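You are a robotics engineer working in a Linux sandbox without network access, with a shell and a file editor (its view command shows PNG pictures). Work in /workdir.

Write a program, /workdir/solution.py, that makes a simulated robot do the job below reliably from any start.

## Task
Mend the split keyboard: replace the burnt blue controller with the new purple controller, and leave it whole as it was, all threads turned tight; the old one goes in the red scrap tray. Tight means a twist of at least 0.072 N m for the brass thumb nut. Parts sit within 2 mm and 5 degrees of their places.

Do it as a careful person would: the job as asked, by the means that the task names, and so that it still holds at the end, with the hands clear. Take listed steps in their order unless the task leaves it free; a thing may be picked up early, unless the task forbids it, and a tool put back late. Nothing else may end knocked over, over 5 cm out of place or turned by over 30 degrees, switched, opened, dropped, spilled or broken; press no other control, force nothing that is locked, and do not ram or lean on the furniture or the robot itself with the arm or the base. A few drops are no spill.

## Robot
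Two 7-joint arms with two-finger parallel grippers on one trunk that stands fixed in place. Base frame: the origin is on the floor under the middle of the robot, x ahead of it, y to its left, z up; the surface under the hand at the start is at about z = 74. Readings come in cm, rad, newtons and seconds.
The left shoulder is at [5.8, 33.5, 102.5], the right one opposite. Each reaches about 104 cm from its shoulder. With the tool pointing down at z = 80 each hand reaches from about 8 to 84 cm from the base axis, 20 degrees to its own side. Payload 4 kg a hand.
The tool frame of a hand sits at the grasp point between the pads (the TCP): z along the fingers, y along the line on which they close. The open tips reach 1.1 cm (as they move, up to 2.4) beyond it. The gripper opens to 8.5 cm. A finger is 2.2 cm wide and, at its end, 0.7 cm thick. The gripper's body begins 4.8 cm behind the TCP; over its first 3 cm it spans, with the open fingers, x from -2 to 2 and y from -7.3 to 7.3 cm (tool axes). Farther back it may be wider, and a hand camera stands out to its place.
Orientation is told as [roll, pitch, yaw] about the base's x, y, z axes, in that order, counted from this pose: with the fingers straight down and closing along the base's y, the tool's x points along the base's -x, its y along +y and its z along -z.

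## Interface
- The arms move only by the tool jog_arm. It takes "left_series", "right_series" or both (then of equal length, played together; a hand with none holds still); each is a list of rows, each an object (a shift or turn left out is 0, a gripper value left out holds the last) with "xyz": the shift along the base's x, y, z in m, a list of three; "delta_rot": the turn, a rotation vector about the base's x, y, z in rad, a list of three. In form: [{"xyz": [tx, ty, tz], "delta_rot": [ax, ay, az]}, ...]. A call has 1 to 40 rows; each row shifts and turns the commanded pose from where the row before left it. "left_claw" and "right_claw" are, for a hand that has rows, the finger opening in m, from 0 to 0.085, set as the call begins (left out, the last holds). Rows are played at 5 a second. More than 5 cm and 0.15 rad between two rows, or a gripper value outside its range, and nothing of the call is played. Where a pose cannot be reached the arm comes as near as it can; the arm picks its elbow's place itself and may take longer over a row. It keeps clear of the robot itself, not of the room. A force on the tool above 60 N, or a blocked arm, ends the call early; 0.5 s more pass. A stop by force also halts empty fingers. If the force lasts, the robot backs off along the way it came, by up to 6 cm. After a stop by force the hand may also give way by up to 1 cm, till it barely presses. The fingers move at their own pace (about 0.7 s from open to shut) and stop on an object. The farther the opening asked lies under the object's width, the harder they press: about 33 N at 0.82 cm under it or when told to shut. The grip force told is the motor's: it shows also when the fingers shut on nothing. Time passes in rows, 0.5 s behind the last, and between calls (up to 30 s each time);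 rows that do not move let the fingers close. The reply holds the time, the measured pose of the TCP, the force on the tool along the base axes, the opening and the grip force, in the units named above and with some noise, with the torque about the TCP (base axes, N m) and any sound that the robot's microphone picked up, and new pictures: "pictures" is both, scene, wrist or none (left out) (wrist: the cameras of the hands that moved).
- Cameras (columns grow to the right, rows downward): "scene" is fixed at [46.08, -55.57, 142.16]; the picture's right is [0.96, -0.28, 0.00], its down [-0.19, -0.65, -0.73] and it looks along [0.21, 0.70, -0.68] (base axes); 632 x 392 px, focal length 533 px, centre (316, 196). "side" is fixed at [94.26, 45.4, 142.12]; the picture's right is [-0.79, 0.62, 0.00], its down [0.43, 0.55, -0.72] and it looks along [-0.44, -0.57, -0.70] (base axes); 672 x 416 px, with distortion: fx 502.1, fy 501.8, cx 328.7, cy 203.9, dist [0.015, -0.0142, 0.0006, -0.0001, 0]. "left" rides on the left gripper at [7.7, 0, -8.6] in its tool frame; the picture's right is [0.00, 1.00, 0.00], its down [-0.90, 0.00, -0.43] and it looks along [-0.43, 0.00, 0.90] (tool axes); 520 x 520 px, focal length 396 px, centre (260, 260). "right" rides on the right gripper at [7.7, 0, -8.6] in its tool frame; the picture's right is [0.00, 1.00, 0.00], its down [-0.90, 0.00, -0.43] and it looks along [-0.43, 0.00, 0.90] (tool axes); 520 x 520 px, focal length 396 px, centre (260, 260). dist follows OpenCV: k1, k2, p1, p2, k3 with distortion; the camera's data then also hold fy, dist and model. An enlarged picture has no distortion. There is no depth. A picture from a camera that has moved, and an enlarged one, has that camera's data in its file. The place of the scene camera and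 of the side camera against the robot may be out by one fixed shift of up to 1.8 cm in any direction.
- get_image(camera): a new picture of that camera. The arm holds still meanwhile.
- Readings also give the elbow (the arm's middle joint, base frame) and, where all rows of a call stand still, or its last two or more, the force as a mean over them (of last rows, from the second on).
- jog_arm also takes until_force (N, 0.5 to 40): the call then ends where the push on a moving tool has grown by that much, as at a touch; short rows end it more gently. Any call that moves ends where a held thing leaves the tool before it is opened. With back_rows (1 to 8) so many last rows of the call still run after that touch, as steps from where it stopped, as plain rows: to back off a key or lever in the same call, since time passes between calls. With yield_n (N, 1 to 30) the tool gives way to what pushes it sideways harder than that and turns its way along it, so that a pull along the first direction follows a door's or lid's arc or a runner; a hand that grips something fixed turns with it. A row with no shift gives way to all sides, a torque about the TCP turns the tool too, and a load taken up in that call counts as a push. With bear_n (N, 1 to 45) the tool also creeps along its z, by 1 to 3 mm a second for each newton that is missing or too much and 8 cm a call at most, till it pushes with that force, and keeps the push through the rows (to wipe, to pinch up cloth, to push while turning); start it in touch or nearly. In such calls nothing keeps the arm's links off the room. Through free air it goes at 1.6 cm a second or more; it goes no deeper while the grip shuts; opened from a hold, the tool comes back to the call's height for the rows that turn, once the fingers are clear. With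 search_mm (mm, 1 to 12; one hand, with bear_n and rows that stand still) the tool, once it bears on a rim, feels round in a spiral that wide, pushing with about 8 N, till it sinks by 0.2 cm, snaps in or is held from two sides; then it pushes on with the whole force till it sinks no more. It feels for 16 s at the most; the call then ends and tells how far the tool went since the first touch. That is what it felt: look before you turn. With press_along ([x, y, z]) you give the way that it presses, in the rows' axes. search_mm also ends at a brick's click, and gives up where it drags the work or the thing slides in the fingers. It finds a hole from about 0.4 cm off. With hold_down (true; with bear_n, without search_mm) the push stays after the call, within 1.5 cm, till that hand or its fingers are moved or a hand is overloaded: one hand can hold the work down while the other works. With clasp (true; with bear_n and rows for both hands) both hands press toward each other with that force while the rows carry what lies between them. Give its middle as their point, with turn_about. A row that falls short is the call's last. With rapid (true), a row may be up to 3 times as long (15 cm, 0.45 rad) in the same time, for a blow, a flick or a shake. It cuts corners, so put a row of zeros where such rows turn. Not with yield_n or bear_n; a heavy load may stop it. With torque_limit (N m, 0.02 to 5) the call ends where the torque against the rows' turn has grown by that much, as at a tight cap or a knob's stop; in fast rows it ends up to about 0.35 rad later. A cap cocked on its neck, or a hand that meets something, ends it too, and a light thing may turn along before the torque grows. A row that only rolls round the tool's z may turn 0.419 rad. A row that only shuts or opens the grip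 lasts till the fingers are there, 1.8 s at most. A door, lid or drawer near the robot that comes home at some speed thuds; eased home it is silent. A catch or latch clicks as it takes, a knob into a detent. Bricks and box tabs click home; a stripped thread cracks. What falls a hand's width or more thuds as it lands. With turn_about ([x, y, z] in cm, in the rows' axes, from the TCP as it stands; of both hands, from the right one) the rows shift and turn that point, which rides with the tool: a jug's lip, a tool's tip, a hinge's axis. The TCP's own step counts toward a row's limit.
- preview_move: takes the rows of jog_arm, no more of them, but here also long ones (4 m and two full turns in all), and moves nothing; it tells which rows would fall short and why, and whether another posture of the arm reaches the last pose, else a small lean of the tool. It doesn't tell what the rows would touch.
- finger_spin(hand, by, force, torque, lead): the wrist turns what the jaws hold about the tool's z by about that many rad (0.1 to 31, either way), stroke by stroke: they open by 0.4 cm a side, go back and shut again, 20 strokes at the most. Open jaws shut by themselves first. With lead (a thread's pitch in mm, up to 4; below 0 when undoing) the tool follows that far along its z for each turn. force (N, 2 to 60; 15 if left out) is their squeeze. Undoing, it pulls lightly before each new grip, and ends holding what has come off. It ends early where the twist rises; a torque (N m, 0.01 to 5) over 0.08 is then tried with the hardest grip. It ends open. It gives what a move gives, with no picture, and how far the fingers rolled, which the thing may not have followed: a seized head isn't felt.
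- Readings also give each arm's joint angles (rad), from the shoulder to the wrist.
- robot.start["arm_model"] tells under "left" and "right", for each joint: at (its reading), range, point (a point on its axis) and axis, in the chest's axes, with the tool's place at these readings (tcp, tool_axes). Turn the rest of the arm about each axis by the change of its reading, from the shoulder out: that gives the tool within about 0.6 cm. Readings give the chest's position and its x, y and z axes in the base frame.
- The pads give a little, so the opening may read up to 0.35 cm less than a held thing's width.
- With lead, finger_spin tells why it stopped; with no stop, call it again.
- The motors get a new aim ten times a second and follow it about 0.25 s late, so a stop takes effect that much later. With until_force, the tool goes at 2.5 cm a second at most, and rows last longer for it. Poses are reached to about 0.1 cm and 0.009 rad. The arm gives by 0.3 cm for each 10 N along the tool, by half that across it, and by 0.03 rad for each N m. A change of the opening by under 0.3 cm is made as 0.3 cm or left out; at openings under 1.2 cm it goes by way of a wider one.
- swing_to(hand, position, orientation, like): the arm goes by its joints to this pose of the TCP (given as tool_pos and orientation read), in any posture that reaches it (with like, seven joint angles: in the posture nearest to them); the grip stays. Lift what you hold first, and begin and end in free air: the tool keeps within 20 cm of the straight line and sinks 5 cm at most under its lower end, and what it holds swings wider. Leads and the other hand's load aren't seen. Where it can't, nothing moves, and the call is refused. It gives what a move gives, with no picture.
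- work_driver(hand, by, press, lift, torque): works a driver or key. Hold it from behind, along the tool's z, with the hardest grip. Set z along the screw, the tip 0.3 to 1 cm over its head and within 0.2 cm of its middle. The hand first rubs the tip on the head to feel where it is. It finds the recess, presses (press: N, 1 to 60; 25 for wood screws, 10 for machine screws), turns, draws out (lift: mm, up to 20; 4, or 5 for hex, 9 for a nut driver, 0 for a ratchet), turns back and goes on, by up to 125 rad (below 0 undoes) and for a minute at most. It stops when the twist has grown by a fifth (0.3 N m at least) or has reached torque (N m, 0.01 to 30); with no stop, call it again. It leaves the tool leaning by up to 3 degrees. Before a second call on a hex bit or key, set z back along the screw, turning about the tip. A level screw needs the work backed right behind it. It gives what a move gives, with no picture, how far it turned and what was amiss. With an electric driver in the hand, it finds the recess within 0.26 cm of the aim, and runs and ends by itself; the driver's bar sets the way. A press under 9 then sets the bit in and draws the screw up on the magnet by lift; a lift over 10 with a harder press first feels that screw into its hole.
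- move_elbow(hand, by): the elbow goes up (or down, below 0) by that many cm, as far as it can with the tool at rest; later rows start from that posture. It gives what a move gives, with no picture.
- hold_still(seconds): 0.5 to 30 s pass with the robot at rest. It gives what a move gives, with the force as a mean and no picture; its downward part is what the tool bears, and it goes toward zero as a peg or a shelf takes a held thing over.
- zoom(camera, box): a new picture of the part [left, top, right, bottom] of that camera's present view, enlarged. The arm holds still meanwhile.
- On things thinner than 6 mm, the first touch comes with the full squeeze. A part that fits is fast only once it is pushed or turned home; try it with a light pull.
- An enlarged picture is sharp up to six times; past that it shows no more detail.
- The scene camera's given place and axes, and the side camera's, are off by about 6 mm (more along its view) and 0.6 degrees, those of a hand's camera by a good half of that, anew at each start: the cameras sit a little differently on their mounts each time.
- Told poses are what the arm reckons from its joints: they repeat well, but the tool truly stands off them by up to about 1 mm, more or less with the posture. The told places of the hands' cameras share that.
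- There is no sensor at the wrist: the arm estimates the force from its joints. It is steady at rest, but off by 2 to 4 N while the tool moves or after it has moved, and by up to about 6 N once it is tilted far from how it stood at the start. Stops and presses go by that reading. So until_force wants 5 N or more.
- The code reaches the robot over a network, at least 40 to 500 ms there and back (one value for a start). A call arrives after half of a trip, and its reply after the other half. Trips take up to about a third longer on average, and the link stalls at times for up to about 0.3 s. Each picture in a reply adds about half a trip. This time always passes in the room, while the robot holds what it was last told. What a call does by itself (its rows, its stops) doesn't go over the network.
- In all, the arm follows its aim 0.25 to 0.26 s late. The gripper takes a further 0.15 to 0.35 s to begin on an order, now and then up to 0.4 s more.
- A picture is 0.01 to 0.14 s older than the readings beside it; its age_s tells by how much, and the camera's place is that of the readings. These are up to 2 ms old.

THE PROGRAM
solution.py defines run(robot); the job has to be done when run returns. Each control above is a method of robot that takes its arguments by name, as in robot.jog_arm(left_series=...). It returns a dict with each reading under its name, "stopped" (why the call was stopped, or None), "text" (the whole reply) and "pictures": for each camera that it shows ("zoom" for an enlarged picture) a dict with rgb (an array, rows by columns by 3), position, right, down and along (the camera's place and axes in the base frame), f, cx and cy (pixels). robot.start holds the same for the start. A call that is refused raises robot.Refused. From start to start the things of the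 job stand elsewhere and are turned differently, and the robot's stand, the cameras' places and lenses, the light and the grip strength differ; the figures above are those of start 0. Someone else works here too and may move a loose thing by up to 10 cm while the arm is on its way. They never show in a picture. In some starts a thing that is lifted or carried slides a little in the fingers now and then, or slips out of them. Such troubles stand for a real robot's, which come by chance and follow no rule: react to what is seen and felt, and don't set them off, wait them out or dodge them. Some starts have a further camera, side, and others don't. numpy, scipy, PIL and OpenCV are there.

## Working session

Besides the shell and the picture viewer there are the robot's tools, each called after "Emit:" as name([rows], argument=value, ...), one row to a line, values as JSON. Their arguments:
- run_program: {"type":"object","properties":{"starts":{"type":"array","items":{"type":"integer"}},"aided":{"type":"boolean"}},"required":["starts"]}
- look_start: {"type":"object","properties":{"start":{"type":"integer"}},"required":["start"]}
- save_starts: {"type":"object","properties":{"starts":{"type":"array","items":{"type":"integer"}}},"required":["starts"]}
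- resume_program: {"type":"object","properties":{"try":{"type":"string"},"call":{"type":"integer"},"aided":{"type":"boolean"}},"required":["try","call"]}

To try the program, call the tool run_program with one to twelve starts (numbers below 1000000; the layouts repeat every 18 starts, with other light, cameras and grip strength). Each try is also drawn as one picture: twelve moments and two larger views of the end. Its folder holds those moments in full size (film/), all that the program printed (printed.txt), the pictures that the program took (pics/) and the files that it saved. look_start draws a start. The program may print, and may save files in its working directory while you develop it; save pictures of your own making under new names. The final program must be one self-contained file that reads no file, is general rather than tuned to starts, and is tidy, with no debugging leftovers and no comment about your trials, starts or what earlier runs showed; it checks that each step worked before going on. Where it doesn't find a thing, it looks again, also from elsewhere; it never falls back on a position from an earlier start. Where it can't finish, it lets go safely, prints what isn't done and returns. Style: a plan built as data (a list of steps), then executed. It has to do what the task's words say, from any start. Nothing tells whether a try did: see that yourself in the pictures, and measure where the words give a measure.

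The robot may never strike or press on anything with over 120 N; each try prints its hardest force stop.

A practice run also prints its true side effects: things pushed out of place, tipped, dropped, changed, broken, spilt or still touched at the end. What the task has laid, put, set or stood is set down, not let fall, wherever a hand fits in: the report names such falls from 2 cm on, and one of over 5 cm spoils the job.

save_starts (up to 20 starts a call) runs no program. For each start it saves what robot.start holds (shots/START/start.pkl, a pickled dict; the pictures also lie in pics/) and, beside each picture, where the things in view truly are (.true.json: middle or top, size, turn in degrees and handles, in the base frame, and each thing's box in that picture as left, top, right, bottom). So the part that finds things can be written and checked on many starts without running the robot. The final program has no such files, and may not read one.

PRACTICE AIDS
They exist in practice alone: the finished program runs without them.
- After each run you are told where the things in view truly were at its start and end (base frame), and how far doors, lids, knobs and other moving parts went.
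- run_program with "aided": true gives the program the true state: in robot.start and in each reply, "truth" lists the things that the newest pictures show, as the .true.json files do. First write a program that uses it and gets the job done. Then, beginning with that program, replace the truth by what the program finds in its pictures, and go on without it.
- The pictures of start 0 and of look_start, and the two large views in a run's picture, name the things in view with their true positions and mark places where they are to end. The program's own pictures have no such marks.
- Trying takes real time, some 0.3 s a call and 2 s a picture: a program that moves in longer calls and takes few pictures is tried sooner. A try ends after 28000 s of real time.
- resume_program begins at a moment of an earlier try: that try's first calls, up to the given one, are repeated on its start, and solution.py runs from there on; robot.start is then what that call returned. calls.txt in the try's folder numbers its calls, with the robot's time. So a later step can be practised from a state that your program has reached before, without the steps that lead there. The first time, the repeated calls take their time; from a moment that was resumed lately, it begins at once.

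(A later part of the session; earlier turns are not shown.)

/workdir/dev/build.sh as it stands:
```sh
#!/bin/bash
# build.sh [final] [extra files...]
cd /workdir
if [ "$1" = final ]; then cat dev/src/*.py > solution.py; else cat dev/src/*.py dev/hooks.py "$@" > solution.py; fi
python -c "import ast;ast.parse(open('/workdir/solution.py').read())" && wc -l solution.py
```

```bash
cd /workdir && cat dev/hooks.py dev/x_drop.py dev/ds.py; cat /tmp/t1.py; ls runs | tail -8; ls runs/023_*
```

```text
# ================= DEV HOOKS =================
import builtins, pickle, traceback, functools, json
np.set_printoptions(precision=3, suppress=True, linewidth=200)
_LOG = open('log.txt', 'w'); _S = {'job': None, 'n': 0, 'truth': {}, 'calls': 0}
def _log(*a):
    j = _S['job']; builtins.print('%6.1f #%d' % (j.hand.reply.get('t', 0) if j else 0, _S['calls']), *a, file=_LOG, flush=True)
def print(*a):
    _log('PRINT', *a); builtins.print(*[str(x)[:150] for x in a])
def _six(T): return np.r_[T[:3, 3], np.degrees(Rotation.from_matrix(T[:3, :3]).as_euler('xyz'))].round(3)
def _fmt(x):
    if isinstance(x, np.ndarray) and x.shape == (4, 4): return str(_six(x))
    if isinstance(x, (Part, Fixture)): return x.name
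    if isinstance(x, float): return '%.3f' % x
    if isinstance(x, tuple): return '(' + ', '.join(map(_fmt, x)) + ')'
    return str(x)[:60]
_view_init = View.__init__
def _vi(self, picture, hand, mount, gains):
    _view_init(self, picture, hand, mount, gains); self.told = camera_pose(picture)
    _S.setdefault('views', []).append(dict(call=_S['calls'], hand=hand, told=self.told, mount=mount, gains=gains, f=picture['f'], cx=picture['cx'])); pickle.dump(_S['views'], open('views.pkl', 'wb'))
View.__init__ = _vi
_fit = fit
def fit(model, views, guess, spread, step=0.08, **k):
    T, s = _fit(model, views, guess, spread, step, **k); _S['n'] += 1
    import sys; who = sys._getframe(1).f_code.co_name
    if who in ('calibrate', 'recognise', '<listcomp>', '<genexpr>') and s > .5: return T, s
    _log('   fit', _S['n'], who, 'share %.2f' % s, 'd', step_between(guess, T))
    if who in ('check_grip', 'sight', 'update', 'examine') and (s < .62 or _S.get('all')):
        ims = []
        for v in views:
            im = np.ascontiguousarray(np.clip((v.rgb / 255) ** .7 * 255, 0, 255).astype(np.uint8)[:, :, ::-1])
            pl, px, inw = outline(model, T, v); m = match_edges(model, T, v, 3); e = edge_errors(m, T, v); good = {tuple(p) for p, x in zip(m[0], e) if abs(x) < 2}
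            for p, q in zip(px, pl): cv2.circle(im, tuple(int(x) for x in np.rint(np.clip(p, -1e4, 1e4) * 8)), 10, (0, 255, 0) if tuple(q) in good else (0, 0, 255), -1, cv2.LINE_AA, 3)
            ims.append(im)
        cv2.imwrite('fit%03d.jpg' % _S['n'], np.hstack(ims))
    return T, s
def _wrap(cls, name, after=None):
    f = getattr(cls, name)
    @functools.wraps(f)
    def g(self, *a, **k):
        if after is None: _log(name, *map(_fmt, a))
        r = f(self, *a, **k)
        if after: _log('  ', name, *[_fmt(x) for x in a if not isinstance(x, (list, np.ndarray))], '->', after(self, r))
        return r
    setattr(cls, name, g)
def _hand(h, r): return '%s pos %s F %s gap %s/%s %s' % (_fmt(r), _six(h.pose), h.reading('contact_force'), h.reading('finger_gap'), h.reading('grip_force'), [l for l in h.reply['text'].split('\n') if 'heard' in l or 'reach' in l or 'fingers' in l])
for _n in ('push', 'spin', 'lift'): _wrap(Hand, _n, _hand)
_wrap(Job, 'strokes', lambda j, r: _hand(j.hand, None))
_wrap(Job, 'start_thread', lambda j, r: _hand(j.hand, None))
_wrap(Job, 'close_on', lambda j, r: _hand(j.hand, None))
_wrap(Job, 'check_grip', lambda j, r: _six(j.grip))
_wrap(Job, 'update', lambda j, r: {f.name[:6]: _six(T)[[0, 1, 5]].tolist() for f, T in j.fixtures.items()})
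_wrap(Job, 'survey', lambda j, r: {f.name[:6]: _six(T)[[0, 1, 5]].tolist() for f, T in j.fixtures.items()})
for _n in ('seat_error', 'locate', 'examine', 'offer'): _wrap(Job, _n, lambda j, r: _fmt(r))
_wrap(Job, 'look_at_seat', lambda j, r: None if r is None else _six(inverse(j.keyboard) @ r))
_wrap(Camera, 'calibrate', lambda c, r: (_six(r), _six(inverse(c.told_mount) @ c.mount), c.offset[:3, 3]))
_attempt = attempt
def attempt(robot, label, action, *a):
    _log('==', label)
    j = _S['job']
    try: pickle.dump(_state(j), open('state%04d.pkl' % _S['calls'], 'wb'))
    except Exception as e: _log('nostate', e)
    return _attempt(robot, label, action, *a)
def _state(j):
    return dict(table=j.table, fixtures={f.name: T for f, T in j.fixtures.items()}, letters=j.keys and j.keys.letters, mounted=[p.name for p in j.mounted], last={p.name: T for p, T in j.last_seen.items()},
                first={p.name: r for p, r in j.first_rise.items()}, held=j.held and j.held.name, grip=j.grip, zero=j.hand.wrist_zero, on_tool=j.camera.told_mount, offset=j.camera.offset, mount=j.camera.mount, gains=j.camera.gains, lens={k: v for k, v in j.camera.lens.items() if k != 'rgb'})
class _Robot:
    def __init__(s, r): s.r = r; s.Refused = r.Refused; s.start = r.start
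    def __getattr__(s, n):
        def call(**k):
            r = getattr(s.r, n)(**k); _S['calls'] += 1
            if r.get('stopped') and 'as much as was asked' not in r['stopped']: _log('   STOP', n, r['stopped'][:150])
            if 'heard' in r.get('text', ''): _log('   HEARD', [l for l in r['text'].split('\n') if 'heard' in l])
            for t in r.get('truth', []):
                if 'centre' not in t or 'leaflet' in t['name']: continue
                key = (t['name'], tuple(t['centre']), t.get('yaw'), t.get('tilt'))
                if key not in _S['truth']: _S['truth'][key] = 1; _log('      TRUE', t['name'][:16], t['centre'], t.get('yaw'), t.get('tilt'))
            return r
        return call
_job_init = Job.__init__
def _ji(self, robot):
    _job_init(self, robot); _S['job'] = self
Job.__init__ = _ji
_run = run
def run(robot):
    try: _run(_Robot(robot))
    except Exception: _log(traceback.format_exc()); builtins.print(traceback.format_exc()[-700:])
# forced drops + data set
class _Skip(Exception): pass
_KEY={'near thumb nut':'brass','far thumb nut':'brass','guard':'green','display':'red disp','burnt controller':'burnt','new controller':'new purple'}
def _carry(self, frame):
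    hand=self.hand; part=self.held; rng=np.random.default_rng(int(abs(hand.pose[0,3])*1e4+hand.reply['t']*100))
    got=[]; f=hand.follow; hand.follow=lambda frames,claw=None: got.append(frames)
    self.travel(frame @ inverse(self.grip)); del hand.follow
    frames=got[0]; d=np.array([apart(x,frames[0]) for x in frames]); k=int(np.argmax(d>rng.uniform(0.05,0.9)*d[-1]))
    k=max(k-1,1); hand.play(frames[:k]); hand.play(frames[k:k+4],claw=part.width+0.35); self.held=None
    at=frames[k]@self.grip; hand.lift(6,pace=2)
    self.travel(pose(at[0,3]-4,at[1,3],self.table+25),claw=8.5)
    r=self.robot.get_image(camera='right'); c=[t for t in r['truth'] if t['name'].startswith(_KEY[part.name]) and 'centre' in t]
    c=[t for t in c if not(part.round and t['centre'][2]>78.1 and t['tilt']==0)]
    if not c: _log('DROP',part.name,'lost'); raise _Skip
    t=min(c,key=lambda t:np.hypot(*(at[:2,3]-t['centre'][:2]))); place=pose(*t['centre'])
    rel=(inverse(self.keyboard)@place)[:3,3]; rt=(inverse(self.spares)@place)[:3,3]
    _log('DROP',part.name,'from h %.1f'%(at[2,3]-self.table-part.size[2]),'went %.1f'%apart(at,place),'kb',rel.round(1),'tray',rt[:2].round(1),'yaw',t['yaw'],'tilt',t['tilt'])
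    pics=[r['pictures']['right']]
    for dx,dy in ((0,-4),(0,4),(-6,0)):
        self.travel(pose(place[0,3]+dx,place[1,3]+dy,self.table+11)); pics.append(self.camera.zoom(place,part.size[0]/2+1.8))
    cam=self.camera
    pickle.dump(dict(part=part.name,truth=t,table=self.table,fix={f.name:T for f,T in self.fixtures.items()},at=at,views=[(p,cam.offset@camera_pose(p)@inverse(cam.told_mount),cam.mount,cam.gains) for p in pics]),open('drop_%s.pkl'%part.name.replace(' ','_'),'wb'))
    raise _Skip
Job.carry=_carry
_att2=attempt
def attempt(robot,label,action,*a):
    try: return _att2(robot,label,action,*a)
    except _Skip: return True
PLAN[:]=PLAN[:9]
ATTEMPTS=2
def print(*a): _log('PRINT',*a)
import json,glob,sys,os,pickle,time
for _f in sorted(glob.glob('/workdir/dev/src/[a-c]_*.py')): exec(open(_f).read())
np.set_printoptions(precision=2,suppress=True,linewidth=170)
PARTS={p.name:p for p in (NEAR_NUT,FAR_NUT,GUARD,DISPLAY,OLD_CONTROLLER,NEW_CONTROLLER)}
def load(f):
    d=pickle.load(open(f,'rb')); d['V']=[View(*v) for v in d['views']]; d['P']=PARTS[d['part']]; d['tag']=f.split('start')[1].replace('/drop_',' ')[:-4][:12]; return d
def cases(pat='*',runs='023'): return [load(f) for f in sorted(glob.glob('/workdir/runs/%s_*/drop_%s.pkl'%(runs,pat)))]
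def show(v): return np.ascontiguousarray(np.clip((v.rgb/255)**0.75*255,0,255).astype(np.uint8)[:,:,::-1])
def six(T): return np.r_[T[:3,3],np.degrees(Rotation.from_matrix(T[:3,:3]).as_euler('xyz'))]
def sheet(ims,cols,out='/tmp/a.png',sc=1):
    h=max(i.shape[0] for i in ims);w=max(i.shape[1] for i in ims); M=np.zeros((-(-len(ims)//cols)*h,cols*w,3),np.uint8)
    for k,i in enumerate(ims): M[k//cols*h:k//cols*h+i.shape[0],k%cols*w:k%cols*w+i.shape[1]]=i
    cv2.imwrite(out,cv2.resize(M,None,fx=sc,fy=sc,interpolation=cv2.INTER_AREA))
def label(im,t): cv2.putText(im,t,(3,16),0,0.55,(0,0,0),3); cv2.putText(im,t,(3,16),0,0.55,(0,255,255),1); return im
exec(open('/workdir/dev/ds.py').read())
from multiprocessing import Pool
files=sorted(glob.glob('/workdir/runs/023_*/drop_%s.pkl'%(sys.argv[1] if len(sys.argv)>1 else '*')),key=lambda f:(f.split('drop_')[1].replace('near','far'),f))
def one(f):
    d=load(f); t=d['truth']; P=d['P']; near=pose(*t['centre']); t0=time.time()
    S=[Silhouette(v,P.colour,near) for v in d['V'][1:]]
    if not all(s.blobs for s in S): return d['tag']+' noblob',None,True
    F=fit_solids(P.solids,S,near); sh=np.sum([s.share(P.solids,F) for s in S],axis=0)
    zc={'b':-0.55,'g':-0.15,'r':-0.27,'p':-0.245}['p' if P.colour=='blue' else P.colour[0]]
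    c=(F@pose(z=zc))[:3,3]-t['centre']; tilt=np.degrees(np.arccos(F[2,2])); yaw=np.degrees(heading(F))-90
    dy=0 if P.round else np.degrees(wrapped(np.radians(yaw-t['yaw']),np.pi if P is GUARD else 2*np.pi))
    bad=np.linalg.norm(c)>0.3 or abs(tilt-t['tilt'])>12 or (abs(dy)>10 and not 60<tilt<120)
    txt='%s d %s tilt %d/%d dyaw %d share %.2f cover %.2f %.1fs %s'%(d['tag'].ljust(12),c,tilt,t['tilt'],dy,sh[0]/sh[1],sh[0]/sum(s.area for s in S),time.time()-t0,'BAD' if bad else '')
    ims=[]
    for s in S:
        im=show(s.view); cv=cv2.resize(s.draw(P.solids,F),None,fx=3,fy=3,interpolation=cv2.INTER_NEAREST)
        for k,col in ((1,(0,255,0)),(2,(0,0,255))): cv2.drawContours(im,cv2.findContours(np.uint8(cv==k),cv2.RETR_LIST,cv2.CHAIN_APPROX_SIMPLE)[0],-1,col,1)
        cv2.drawContours(im,cv2.findContours(np.uint8(s.view.mask(P.colour)),cv2.RETR_LIST,cv2.CHAIN_APPROX_SIMPLE)[0],-1,(255,255,0),1)
        ims.append(im[60:460,60:460])
    return txt,label(np.hstack(ims),txt[:60]),bad
with Pool(2) as p: R=p.map(one,files)
for r in R: print(r[0])
B=[r[1] for r in R if r[2] and r[1] is not None]
if B: sheet(B[:10],2,sc=0.7)
023_start23
023_start24
023_start25
023_start26
023_start28
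023_start29
023_start30
023_start31
runs/023_start18:
calls.txt
drop_burnt_controller.pkl
drop_display.pkl
drop_far_thumb_nut.pkl
drop_guard.pkl
drop_near_thumb_nut.pkl
film
film.png
log.txt
pics
printed.txt
solution.py
state0000.pkl
state0001.pkl
state0007.pkl
state0026.pkl
state0066.pkl
state0106.pkl
state0129.pkl
state0152.pkl
state0175.pkl
state0188.pkl
state0191.pkl
state0205.pkl
state0208.pkl
views.pkl

runs/023_start19:
calls.txt
drop_burnt_controller.pkl
drop_display.pkl
drop_far_thumb_nut.pkl
drop_guard.pkl
drop_near_thumb_nut.pkl
drop_new_controller.pkl
film
film.png
log.txt
pics
printed.txt
solution.py
state0000.pkl
state0001.pkl
state0007.pkl
state0026.pkl
state0066.pkl
state0106.pkl
state0129.pkl
state0152.pkl
state0175.pkl
views.pkl

runs/023_start20:
calls.txt
drop_burnt_controller.pkl
drop_display.pkl
drop_far_thumb_nut.pkl
drop_guard.pkl
drop_near_thumb_nut.pkl
drop_new_controller.pkl
film
film.png
log.txt
pics
printed.txt
solution.py
state0000.pkl
state0001.pkl
state0007.pkl
state0026.pkl
state0066.pkl
state0106.pkl
state0129.pkl
state0152.pkl
state0175.pkl
views.pkl

runs/023_start21:
calls.txt
drop_burnt_controller.pkl
drop_display.pkl
drop_far_thumb_nut.pkl
drop_guard.pkl
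film
film.png
fit037.jpg
log.txt
pics
printed.txt
solution.py
state0000.pkl
state0001.pkl
state0007.pkl
state0026.pkl
state0060.pkl
state0100.pkl
state0123.pkl
state0146.pkl
state0169.pkl
state0182.pkl
state0185.pkl
state0198.pkl
state0201.pkl
views.pkl

runs/023_start23:
calls.txt
drop_burnt_controller.pkl
drop_display.pkl
drop_far_thumb_nut.pkl
drop_guard.pkl
drop_near_thumb_nut.pkl
film
film.png
fit040.jpg
fit041.jpg
fit042.jpg
fit043.jpg
fit044.jpg
fit045.jpg
fit046.jpg
fit047.jpg
log.txt
pics
printed.txt
solution.py
state0000.pkl
state0001.pkl
state0007.pkl
state0026.pkl
state0066.pkl
state0106.pkl
state0129.pkl
state0152.pkl
state0175.pkl
state0199.pkl
state0202.pkl
state0226.pkl
state0229.pkl
views.pkl

runs/023_start24:
calls.txt
drop_burnt_controller.pkl
drop_display.pkl
drop_far_thumb_nut.pkl
drop_guard.pkl
drop_near_thumb_nut.pkl
film
film.png
log.txt
pics
printed.txt
solution.py
state0000.pkl
state0001.pkl
state0007.pkl
state0026.pkl
state0066.pkl
state0106.pkl
state0129.pkl
state0152.pkl
state0175.pkl
state0188.pkl
state0191.pkl
state0204.pkl
state0207.pkl
views.pkl

runs/023_start25:
calls.txt
drop_burnt_controller.pkl
drop_display.pkl
drop_far_thumb_nut.pkl
drop_guard.pkl
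drop_near_thumb_nut.pkl
drop_new_controller.pkl
film
film.png
log.txt
pics
printed.txt
solution.py
state0000.pkl
state0001.pkl
state0007.pkl
state0026.pkl
state0066.pkl
state0106.pkl
state0129.pkl
state0152.pkl
state0175.pkl
views.pkl

runs/023_start26:
calls.txt
drop_burnt_controller.pkl
drop_display.pkl
drop_far_thumb_nut.pkl
drop_guard.pkl
drop_near_thumb_nut.pkl
drop_new_controller.pkl
film
film.png
log.txt
pics
printed.txt
solution.py
state0000.pkl
state0001.pkl
state0007.pkl
state0026.pkl
state0066.pkl
state0106.pkl
state0129.pkl
state0152.pkl
state0175.pkl
views.pkl

runs/023_start28:
calls.txt
drop_burnt_controller.pkl
drop_display.pkl
drop_far_thumb_nut.pkl
drop_guard.pkl
drop_near_thumb_nut.pkl
drop_new_controller.pkl
film
film.png
log.txt
pics
printed.txt
solution.py
state0000.pkl
state0001.pkl
state0007.pkl
state0026.pkl
state0066.pkl
state0106.pkl
state0129.pkl
state0152.pkl
state0175.pkl
views.pkl

runs/023_start29:
calls.txt
drop_burnt_controller.pkl
drop_display.pkl
drop_far_thumb_nut.pkl
drop_guard.pkl
drop_near_thumb_nut.pkl
drop_new_controller.pkl
film
film.png
log.txt
pics
printed.txt
solution.py
state0000.pkl
state0001.pkl
state0007.pkl
state0026.pkl
state0066.pkl
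state0106.pkl
state0129.pkl
state0152.pkl
state0175.pkl
views.pkl

runs/023_start30:
calls.txt
drop_burnt_controller.pkl
drop_display.pkl
drop_far_thumb_nut.pkl
drop_guard.pkl
drop_new_controller.pkl
film
film.png
log.txt
pics
printed.txt
solution.py
state0000.pkl
state0001.pkl
state0007.pkl
state0026.pkl
state0060.pkl
state0100.pkl
state0123.pkl
state0146.pkl
state0169.pkl
state0183.pkl
state0186.pkl
views.pkl

runs/023_start31:
calls.txt
drop_burnt_controller.pkl
drop_display.pkl
drop_far_thumb_nut.pkl
drop_guard.pkl
drop_near_thumb_nut.pkl
film
film.png
log.txt
pics
printed.txt
solution.py
state0000.pkl
state0001.pkl
state0007.pkl
state0026.pkl
state0066.pkl
state0106.pkl
state0129.pkl
state0152.pkl
state0175.pkl
state0188.pkl
state0191.pkl
state0204.pkl
state0207.pkl
views.pkl
```

```bash
cd /workdir && dev/build.sh && cat dev/sum.sh && cat dev/ed.py
```

```text
1298 solution.py
#!/bin/bash
# sum.sh runfolders...
for r in "$@"; do echo "=== $r"; grep -E "PRINT|Traceback|Error|HEARD.*(thud|crack|clat)" $r/log.txt | cut -c1-160; 
python - $r <<'PY'
import re,sys
L=open(sys.argv[1]+'/log.txt').read().split('\n')
print('  offers', ' '.join('%s:%s'%(m.group(1)[:4],m.group(2)) for l in L for m in [re.search(r'seat_error (.*) -> \(\S+ (\S+),',l)] if m and m.group(1)))
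print('  lowfits', ' '.join('%s/%s:%s'%m.groups() for l in L for m in [re.search(r'fit (\d+) (\w+) share (\S+)',l)] if m and float(m.group(3))<0.6 and m.group(2) not in ('recognise',)))
print('  slides', ' '.join('%s@%s:%s'%(m.group(1),l.split()[1],m.group(2)) for l in L for m in [re.search(r'fit (\d+) check_grip share \S+ d \[(.*)\]',l)] if m and (max(abs(float(x)) for x in m.group(2).split()[:3])>0.22 or max(abs(float(x)) for x in m.group(2).split()[3:])>0.04)))
PY
done
def sub(p,pairs):
    p='/workdir/dev/'+p; s=open(p).read()
    for a,b in pairs:
        assert s.count(a)==1,(p,a,s.count(a))
        s=s.replace(a,b)
    open(p,'w').write(s)
def cut(p,start,end,new):
    p='/workdir/dev/'+p; s=open(p).read(); i=s.index(start); k=s.index(end,i) if end else len(s)
    open(p,'w').write(s[:i]+new+s[k:])
G,V,P,H,J='src/a_geometry.py','src/b_vision.py','src/c_parts.py','src/d_hand.py','src/e_job.py'
```

Emit:
run_program(starts=[32,33,34,35,36,37,38,39,40,41,42,43])

```text
start 32: the program ran to its end; ended at 966 s after 365 calls; force stops 0; side effects: none; picture: runs/024_start32/film.png
truly, at the start (base frame, cm): green acrylic guard middle [65.2, -10.2, 77.6], turned -90.0 degrees; new purple controller middle [61.9, -28.6, 75.0], turned -75.0 degrees; red display module middle [65.4, -10.2, 76.8], turned -90.0 degrees; brass thumb nut middle [68.4, -11.5, 78.3], turned -90.0 degrees; brass thumb nut middle [62.0, -8.9, 78.3], turned -90.0 degrees; burnt blue controller middle [66.0, -10.2, 75.9], turned -90.0 degrees; scrap top [67.9, 11.8, 74.4], turned -124.0 degrees; beige spares tray middle [66.8, -33.5, 74.6], turned -75.0 degrees; red scrap tray middle [67.9, 11.8, 75.1], turned -124.0 degrees; split keyboard half middle [64.0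, -5.0, 76.3], turned -90.0 degrees
truly, at the end (base frame, cm): green acrylic guard middle [65.2, -10.2, 77.6], turned -90.0 degrees; new purple controller middle [66.0, -10.3, 75.9], turned -90.0 degrees; red display module middle [65.4, -10.3, 76.8], turned -90.0 degrees; brass thumb nut middle [68.4, -11.6, 78.3], turned -101.0 degrees; brass thumb nut middle [62.0, -9.0, 78.3], turned -102.0 degrees; burnt blue controller middle [67.3, 11.3, 75.0], turned -54.0 degrees; scrap top [68.0, 11.8, 74.4], turned -124.0 degrees; split keyboard half middle [64.0, -5.1, 76.3], turned -90.0 degrees; beige spares tray middle [66.8, -33.5, 74.6], turned -75.0 degrees
The keyboard is mended.

start 33: the program ran to its end; ended at 913 s after 365 calls; force stops 0; side effects: none; picture: runs/024_start33/film.png
truly, at the start (base frame, cm): green acrylic guard middle [65.2, -10.2, 77.6], turned -90.0 degrees; new purple controller middle [62.1, -27.5, 75.0], turned -111.0 degrees; red display module middle [65.4, -10.2, 76.8], turned -90.0 degrees; brass thumb nut middle [68.4, -11.5, 78.3], turned -90.0 degrees; brass thumb nut middle [62.0, -8.9, 78.3], turned -90.0 degrees; burnt blue controller middle [66.0, -10.2, 75.9], turned -90.0 degrees; scrap top [60.9, 15.5, 74.4], turned -76.0 degrees; red scrap tray middle [60.9, 15.5, 75.1], turned -76.0 degrees; split keyboard half middle [64.0, -5.0, 76.3], turned -90.0 degrees; beige spares tray middle [63.2, -34.3, 74.6], turned -111.0 degrees
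truly, at the end (base frame, cm): green acrylic guard middle [65.3, -10.2, 77.6], turned -90.0 degrees; new purple controller middle [66.1, -10.2, 75.9], turned -90.0 degrees; red display module middle [65.4, -10.2, 76.8], turned -90.0 degrees; brass thumb nut middle [68.4, -11.5, 78.3], turned -111.0 degrees; brass thumb nut middle [62.0, -8.9, 78.3], turned -126.0 degrees; burnt blue controller middle [60.3, 15.1, 75.0], turned -48.0 degrees; scrap top [60.9, 15.5, 74.4], turned -76.0 degrees; beige spares tray middle [63.2, -34.3, 74.6], turned -111.0 degrees; split keyboard half middle [64.0, -5.0, 76.3], turned -90.0 degrees
The keyboard is mended.

start 34: the program ran to its end; ended at 916 s after 365 calls; force stops 0; side effects: none; picture: runs/024_start34/film.png
truly, at the start (base frame, cm): green acrylic guard middle [60.2, -0.2, 77.6], turned -90.0 degrees; new purple controller middle [57.4, -13.8, 75.0], turned -106.0 degrees; red display module middle [60.4, -0.2, 76.8], turned -90.0 degrees; brass thumb nut middle [63.4, -1.5, 78.3], turned -90.0 degrees; brass thumb nut middle [57.0, 1.1, 78.3], turned -90.0 degrees; burnt blue controller middle [61.0, -0.2, 75.9], turned -90.0 degrees; scrap top [56.5, 23.7, 74.4], turned -67.0 degrees; red scrap tray middle [56.5, 23.7, 75.1], turned -67.0 degrees; split keyboard half middle [59.0, 5.0, 76.3], turned -90.0 degrees; beige spares tray middle [59.2, -20.6, 74.6], turned -106.0 degrees; split keyboard leaflet middle [89.4, 10.5, 87.3], turned -91.0 degrees
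truly, at the end (base frame, cm): green acrylic guard middle [60.2, -0.2, 77.6], turned -90.0 degrees; new purple controller middle [61.0, -0.3, 75.9], turned -90.0 degrees; red display module middle [60.4, -0.3, 76.8], turned -90.0 degrees; brass thumb nut middle [63.4, -1.6, 78.3], turned -109.0 degrees; brass thumb nut middle [57.0, 1.0, 78.3], turned -111.0 degrees; burnt blue controller middle [55.9, 23.1, 75.0], turned -42.0 degrees; scrap top [56.5, 23.7, 74.4], turned -67.0 degrees; beige spares tray middle [59.2, -20.6, 74.6], turned -106.0 degrees; split keyboard half middle [59.0, 4.9, 76.3], turned -90.0 degrees
The keyboard is mended.

start 35: the program ran to its end; ended at 1439 s after 409 calls; force stops 0; side effects: none; picture: runs/024_start35/film.png
truly, at the start (base frame, cm): green acrylic guard middle [55.2, -0.2, 77.6], turned -90.0 degrees; new purple controller middle [55.8, -12.8, 75.0], turned -103.0 degrees; red display module middle [55.4, -0.2, 76.8], turned -90.0 degrees; brass thumb nut middle [58.4, -1.5, 78.3], turned -90.0 degrees; brass thumb nut middle [52.0, 1.1, 78.3], turned -90.0 degrees; burnt blue controller middle [56.0, -0.2, 75.9], turned -90.0 degrees; scrap top [56.9, 26.1, 74.4], turned -113.0 degrees; beige spares tray middle [57.8, -19.5, 74.6], turned -103.0 degrees; split keyboard half middle [54.0, 5.0, 76.3], turned -90.0 degrees; red scrap tray middle [56.9, 26.1, 75.1], turned -113.0 degrees; split keyboard leaflet middle [85.1, 5.8, 87.3], turned -95.0 degrees; yellow duster middle [54.3, 55.7, 76.7], its own corners [[56.0, 51.5, 74.5], [65.8, 55.3, 74.5], [58.3, 49.2, 74.5], [43.0, 56.3, 74.1]], 25% lying open
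truly, at the end (base frame, cm): green acrylic guard middle [55.6, -0.1, 77.6], turned -89.0 degrees; new purple controller middle [56.3, -0.2, 75.9], turned -89.0 degrees; red display module middle [55.7, -0.2, 76.8], turned -88.0 degrees; brass thumb nut middle [58.7, -1.4, 78.3], turned 77.0 degrees; brass thumb nut middle [52.3, 1.1, 78.3], turned -115.0 degrees; burnt blue controller middle [56.2, 25.5, 75.0], turned -40.0 degrees; scrap top [56.9, 26.1, 74.4], turned -113.0 degrees; beige spares tray middle [57.8, -19.5, 74.6], turned -103.0 degrees; split keyboard half middle [54.2, 5.0, 76.3], turned -89.0 degrees; yellow duster middle [54.3, 55.7, 76.7], its own corners [[56.0, 51.5, 74.5], [65.8, 55.3, 74.5], [58.3, 49.2, 74.5], [43.0, 56.3, 74.1]], 25% lying open
take off the far thumb nut: the move was stopped: stopped in row 6 (right hand): the held thing left the tool; the commanded pose is now the measured 
take off the far thumb nut: the far thumb nut does not come off
plug in the new controller: the new controller is no longer where it was
The keyboard is mended.

start 36: the program ran to its end; ended at 684 s after 311 calls; force stops 0; side effects: none; picture: runs/024_start36/film.png
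truly, at the start (base frame, cm): green acrylic guard middle [65.2, -5.2, 77.6], turned -90.0 degrees; new purple controller middle [64.2, -19.3, 75.0], turned -95.0 degrees; red display module middle [65.4, -5.2, 76.8], turned -90.0 degrees; brass thumb nut middle [68.4, -6.5, 78.3], turned -90.0 degrees; brass thumb nut middle [62.0, -3.9, 78.3], turned -90.0 degrees; burnt blue controller middle [66.0, -5.2, 75.9], turned -90.0 degrees; scrap top [60.5, 18.2, 74.4], turned -58.0 degrees; beige spares tray middle [67.1, -25.5, 74.6], turned -95.0 degrees; red scrap tray middle [60.5, 18.2, 75.1], turned -58.0 degrees; split keyboard half middle [64.0, 0.0, 76.3], turned -90.0 degrees
truly, at the end (base frame, cm): green acrylic guard middle [65.2, -5.1, 77.6], turned -90.0 degrees; new purple controller middle [66.1, -5.2, 75.9], turned -90.0 degrees; red display module middle [65.4, -5.2, 76.8], turned -90.0 degrees; brass thumb nut middle [71.2, -25.1, 74.9], turned -79.0 degrees; brass thumb nut middle [71.6, -19.8, 74.9], turned 56.0 degrees; burnt blue controller middle [59.9, 17.7, 75.0], turned -46.0 degrees; scrap top [60.5, 18.2, 74.4], turned -58.0 degrees; beige spares tray middle [67.1, -25.5, 74.6], turned -95.0 degrees; split keyboard half middle [64.0, 0.0, 76.3], turned -90.0 degrees
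screw the near thumb nut tight: the move was stopped: stopped in row 7 (right hand): the held thing left the tool; the commanded pose is now the measu
screw the near thumb nut tight: the near thumb nut does not show clearly in the fingers
screw the near thumb nut tight: the near thumb nut does not show clearly in the fingers
screw the near thumb nut tight: the near thumb nut does not show clearly in the fingers
screw the near thumb nut tight: the near thumb nut does not show clearly in the fingers
Not done: screw the near thumb nut tight; screw the far thumb nut tight; withdraw the hand

start 37: the program ran to its end; ended at 1014 s after 374 calls; force stops 0; side effects: none; picture: runs/024_start37/film.png
truly, at the start (base frame, cm): green acrylic guard middle [70.2, -10.2, 77.6], turned -90.0 degrees; new purple controller middle [67.1, -19.8, 75.0], turned -94.0 degrees; red display module middle [70.4, -10.2, 76.8], turned -90.0 degrees; brass thumb nut middle [73.4, -11.5, 78.3], turned -90.0 degrees; brass thumb nut middle [67.0, -8.9, 78.3], turned -90.0 degrees; burnt blue controller middle [71.0, -10.2, 75.9], turned -90.0 degrees; scrap top [62.6, 11.6, 74.4], turned -112.0 degrees; beige spares tray middle [70.1, -26.1, 74.6], turned -94.0 degrees; red scrap tray middle [62.6, 11.6, 75.1], turned -112.0 degrees; split keyboard half middle [69.0, -5.0, 76.3], turned -90.0 degrees; yellow duster middle [69.3, 45.6, 76.7], its own corners [[71.1, 41.4, 74.5], [80.8, 45.3, 74.5], [73.3, 39.2, 74.5], [58.0, 46.2, 74.1]], 25% lying open; blue cloth basket middle [73.0, 46.0, 75.7], turned -90.0 degrees
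truly, at the end (base frame, cm): green acrylic guard middle [70.1, -10.3, 77.6], turned -91.0 degrees; new purple controller middle [70.9, -10.3, 75.9], turned -91.0 degrees; red display module middle [70.2, -10.3, 76.8], turned -91.0 degrees; brass thumb nut middle [73.2, -11.7, 78.3], turned -104.0 degrees; brass thumb nut middle [66.9, -8.9, 78.3], turned -96.0 degrees; burnt blue controller middle [61.8, 11.1, 75.0], turned -52.0 degrees; scrap top [62.6, 11.6, 74.4], turned -112.0 degrees; beige spares tray middle [70.1, -26.1, 74.6], turned -94.0 degrees; split keyboard half middle [68.9, -5.1, 76.3], turned -91.0 degrees
plug in the new controller: the new controller is no longer where it was
The keyboard is mended.

start 38: the program ran to its end; ended at 955 s after 373 calls; force stops 0; side effects: none; picture: runs/024_start38/film.png
truly, at the start (base frame, cm): green acrylic guard middle [55.2, -0.2, 77.6], turned -90.0 degrees; new purple controller middle [55.8, -10.7, 75.0], turned -106.0 degrees; red display module middle [55.4, -0.2, 76.8], turned -90.0 degrees; brass thumb nut middle [58.4, -1.5, 78.3], turned -90.0 degrees; brass thumb nut middle [52.0, 1.1, 78.3], turned -90.0 degrees; burnt blue controller middle [56.0, -0.2, 75.9], turned -90.0 degrees; scrap top [54.9, 28.1, 74.4], turned -80.0 degrees; red scrap tray middle [54.9, 28.1, 75.1], turned -80.0 degrees; beige spares tray middle [57.4, -17.4, 74.6], turned -106.0 degrees; split keyboard half middle [54.0, 5.0, 76.3], turned -90.0 degrees; yellow duster middle [54.3, 55.7, 76.7], its own corners [[56.0, 51.5, 74.5], [65.8, 55.3, 74.5], [58.3, 49.2, 74.5], [43.0, 56.3, 74.1]], 25% lying open; split keyboard leaflet middle [83.6, 4.9, 87.3], turned -91.0 degrees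; blue cloth basket middle [58.0, 56.0, 75.7], turned -90.0 degrees
truly, at the end (base frame, cm): green acrylic guard middle [55.1, -0.2, 77.6], turned -91.0 degrees; new purple controller middle [55.9, -0.3, 75.9], turned -91.0 degrees; red display module middle [55.3, -0.2, 76.8], turned -91.0 degrees; brass thumb nut middle [58.2, -1.6, 78.3], turned -112.0 degrees; brass thumb nut middle [51.9, 1.1, 78.3], turned -113.0 degrees; burnt blue controller middle [54.4, 27.4, 75.0], turned -39.0 degrees; scrap top [54.9, 28.1, 74.4], turned -80.0 degrees; beige spares tray middle [57.4, -17.4, 74.6], turned -106.0 degrees; split keyboard half middle [53.9, 5.0, 76.3], turned -91.0 degrees; yellow duster middle [54.3, 55.7, 76.7], its own corners [[56.0, 51.5, 74.5], [65.8, 55.3, 74.5], [58.3, 49.2, 74.5], [43.0, 56.3, 74.1]], 25% lying open
The keyboard is mended.

start 39: the program ran to its end; ended at 1055 s after 366 calls; force stops 0; side effects: none; picture: runs/024_start39/film.png
truly, at the start (base frame, cm): green acrylic guard middle [60.2, -5.2, 77.6], turned -90.0 degrees; new purple controller middle [58.8, -18.7, 75.0], turned -96.0 degrees; red display module middle [60.4, -5.2, 76.8], turned -90.0 degrees; brass thumb nut middle [63.4, -6.5, 78.3], turned -90.0 degrees; brass thumb nut middle [57.0, -3.9, 78.3], turned -90.0 degrees; burnt blue controller middle [61.0, -5.2, 75.9], turned -90.0 degrees; scrap top [62.0, 19.3, 74.4], turned -69.0 degrees; beige spares tray middle [61.5, -25.0, 74.6], turned -96.0 degrees; red scrap tray middle [62.0, 19.3, 75.1], turned -69.0 degrees; split keyboard half middle [59.0, 0.0, 76.3], turned -90.0 degrees
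truly, at the end (base frame, cm): green acrylic guard middle [60.4, -5.2, 77.6], turned -90.0 degrees; new purple controller middle [61.2, -5.2, 75.9], turned -90.0 degrees; red display module middle [60.6, -5.2, 76.8], turned -90.0 degrees; brass thumb nut middle [63.6, -6.5, 78.3], turned -107.0 degrees; brass thumb nut middle [57.2, -3.9, 78.3], turned -107.0 degrees; burnt blue controller middle [61.4, 18.8, 75.0], turned -47.0 degrees; scrap top [62.0, 19.4, 74.4], turned -69.0 degrees; beige spares tray middle [61.6, -25.0, 74.6], turned -96.0 degrees; split keyboard half middle [59.2, 0.0, 76.3], turned -90.0 degrees; yellow duster middle [59.3, 50.7, 76.7], its own corners [[61.0, 46.5, 74.5], [70.8, 50.3, 74.5], [63.3, 44.2, 74.5], [48.0, 51.3, 74.1]], 25% lying open
The keyboard is mended.

start 40: the program ran to its end; ended at 918 s after 374 calls; force stops 0; side effects: none; picture: runs/024_start40/film.png
truly, at the start (base frame, cm): green acrylic guard middle [60.2, -5.2, 77.6], turned -90.0 degrees; new purple controller middle [57.6, -22.9, 75.0], turned -85.0 degrees; red display module middle [60.4, -5.2, 76.8], turned -90.0 degrees; brass thumb nut middle [63.4, -6.5, 78.3], turned -90.0 degrees; brass thumb nut middle [57.0, -3.9, 78.3], turned -90.0 degrees; burnt blue controller middle [61.0, -5.2, 75.9], turned -90.0 degrees; scrap top [61.2, 22.8, 74.4], turned -102.0 degrees; beige spares tray middle [61.6, -28.5, 74.6], turned -85.0 degrees; split keyboard half middle [59.0, 0.0, 76.3], turned -90.0 degrees; red scrap tray middle [61.2, 22.8, 75.1], turned -102.0 degrees
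truly, at the end (base frame, cm): green acrylic guard middle [60.4, -5.2, 77.6], turned -90.0 degrees; new purple controller middle [61.1, -5.2, 75.9], turned -90.0 degrees; red display module middle [60.5, -5.2, 76.8], turned -90.0 degrees; brass thumb nut middle [63.5, -6.5, 78.3], turned -92.0 degrees; brass thumb nut middle [57.1, -3.9, 78.3], turned -130.0 degrees; burnt blue controller middle [60.6, 22.2, 75.0], turned -44.0 degrees; scrap top [61.2, 22.7, 74.4], turned -102.0 degrees; beige spares tray middle [61.6, -28.5, 74.6], turned -85.0 degrees; split keyboard half middle [59.1, 0.0, 76.3], turned -90.0 degrees; yellow duster middle [59.3, 50.7, 76.7], its own corners [[61.0, 46.5, 74.5], [70.8, 50.3, 74.5], [63.3, 44.2, 74.5], [48.0, 51.3, 74.1]], 25% lying open
screw the near thumb nut tight: the near thumb nut is no longer where it was
The keyboard is mended.

start 41: the program ran to its end; ended at 1029 s after 363 calls; force stops 0; side effects: none; picture: runs/024_start41/film.png
truly, at the start (base frame, cm): green acrylic guard middle [65.2, -5.2, 77.6], turned -90.0 degrees; new purple controller middle [63.1, -22.9, 75.0], turned -101.0 degrees; red display module middle [65.4, -5.2, 76.8], turned -90.0 degrees; brass thumb nut middle [68.4, -6.5, 78.3], turned -90.0 degrees; brass thumb nut middle [62.0, -3.9, 78.3], turned -90.0 degrees; burnt blue controller middle [66.0, -5.2, 75.9], turned -90.0 degrees; scrap top [58.8, 18.9, 74.4], turned -112.0 degrees; red scrap tray middle [58.8, 18.9, 75.1], turned -112.0 degrees; beige spares tray middle [65.4, -29.5, 74.6], turned -101.0 degrees; split keyboard half middle [64.0, 0.0, 76.3], turned -90.0 degrees; yellow duster middle [64.3, 50.7, 76.7], its own corners [[66.0,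 46.5, 74.5], [75.8, 50.3, 74.5], [68.3, 44.2, 74.5], [53.0, 51.3, 74.1]], 25% lying open
truly, at the end (base frame, cm): green acrylic guard middle [65.2, -5.1, 77.6], turned -91.0 degrees; new purple controller middle [66.0, -5.2, 75.9], turned -91.0 degrees; red display module middle [65.3, -5.2, 76.8], turned -91.0 degrees; brass thumb nut middle [68.3, -6.5, 78.3], turned -113.0 degrees; brass thumb nut middle [62.0, -3.9, 78.3], turned -103.0 degrees; burnt blue controller middle [58.2, 18.4, 75.0], turned -45.0 degrees; scrap top [58.9, 19.0, 74.4], turned -112.0 degrees; beige spares tray middle [65.4, -29.5, 74.6], turned -101.0 degrees; split keyboard half middle [64.0, 0.0, 76.3], turned -91.0 degrees
The keyboard is mended.

start 42: the program ran to its end; ended at 773 s after 391 calls; force stops 0; side effects: none; picture: runs/024_start42/film.png
truly, at the start (base frame, cm): green acrylic guard middle [60.2, -5.2, 77.6], turned -90.0 degrees; new purple controller middle [58.4, -19.2, 75.0], turned -89.0 degrees; red display module middle [60.4, -5.2, 76.8], turned -90.0 degrees; brass thumb nut middle [63.4, -6.5, 78.3], turned -90.0 degrees; brass thumb nut middle [57.0, -3.9, 78.3], turned -90.0 degrees; burnt blue controller middle [61.0, -5.2, 75.9], turned -90.0 degrees; scrap top [60.2, 18.1, 74.4], turned -119.0 degrees; red scrap tray middle [60.2, 18.1, 75.1], turned -119.0 degrees; beige spares tray middle [62.0, -25.1, 74.6], turned -89.0 degrees; split keyboard half middle [59.0, 0.0, 76.3], turned -90.0 degrees; yellow duster middle [59.3, 50.6, 76.7], its own corners [[61.1, 46.4, 74.5], [70.8, 50.3, 74.5], [63.3, 44.2, 74.5], [48.0, 51.2, 74.1]], 25% lying open; split keyboard leaflet middle [89.2, 4.1, 87.3], turned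 -92.0 degrees; blue cloth basket middle [63.0, 51.0, 75.7], turned -90.0 degrees
truly, at the end (base frame, cm): green acrylic guard middle [60.3, -5.1, 77.6], turned -90.0 degrees; new purple controller middle [61.1, -5.2, 75.9], turned -90.0 degrees; red display module middle [60.5, -5.2, 76.8], turned -89.0 degrees; brass thumb nut middle [66.0, -24.1, 74.9], turned -74.0 degrees; brass thumb nut middle [61.8, -26.6, 74.9], turned -73.0 degrees; burnt blue controller middle [59.6, 17.6, 75.0], turned -46.0 degrees; scrap top [60.2, 18.1, 74.4], turned -119.0 degrees; beige spares tray middle [62.0, -25.1, 74.6], turned -89.0 degrees; split keyboard half middle [59.0, 0.0, 76.3], turned -90.0 degrees; yellow duster middle [59.3, 50.6, 76.7], its own corners [[61.1, 46.4, 74.5], [70.8, 50.3, 74.5], [63.3, 44.2, 74.5], [48.0, 51.2, 74.1]], 25% lying open
plug in the display: the display is not to be found
screw the near thumb nut tight: the near thumb nut is no longer where it was
screw the near thumb nut tight: something is in the way beside the near thumb nut
screw the near thumb nut tight: the near thumb nut is not to be found
screw the near thumb nut tight: the near thumb nut is not to be found
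screw the near thumb nut tight: something is in the way beside the near thumb nut
Not done: screw the near thumb nut tight; screw the far thumb nut tight; withdraw the hand

start 43: the program ran to its end; ended at 1058 s after 379 calls; force stops 0; side effects: none; picture: runs/024_start43/film.png
truly, at the start (base frame, cm): green acrylic guard middle [65.2, 4.8, 77.6], turned -90.0 degrees; new purple controller middle [62.7, -10.5, 75.0], turned -117.0 degrees; red display module middle [65.4, 4.8, 76.8], turned -90.0 degrees; brass thumb nut middle [68.4, 3.5, 78.3], turned -90.0 degrees; brass thumb nut middle [62.0, 6.1, 78.3], turned -90.0 degrees; burnt blue controller middle [66.0, 4.8, 75.9], turned -90.0 degrees; scrap top [64.5, 32.6, 74.4], turned -99.0 degrees; beige spares tray middle [63.1, -17.4, 74.6], turned -117.0 degrees; split keyboard half middle [64.0, 10.0, 76.3], turned -90.0 degrees; red scrap tray middle [64.5, 32.6, 75.1], turned -99.0 degrees
truly, at the end (base frame, cm): green acrylic guard middle [65.0, 4.7, 77.6], turned -91.0 degrees; new purple controller middle [65.8, 4.6, 75.9], turned -91.0 degrees; red display module middle [65.2, 4.7, 76.8], turned -91.0 degrees; brass thumb nut middle [68.1, 3.3, 78.3], turned -123.0 degrees; brass thumb nut middle [61.8, 6.0, 78.3], turned -132.0 degrees; burnt blue controller middle [64.2, 32.4, 75.0], turned -42.0 degrees; scrap top [64.5, 32.7, 74.4], turned -99.0 degrees; beige spares tray middle [63.1, -17.4, 74.6], turned -117.0 degrees; split keyboard half middle [63.9, 9.9, 76.3], turned -91.0 degrees
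put the burnt controller in the scrap tray: nothing bears the burnt controller there
The keyboard is mended.
```

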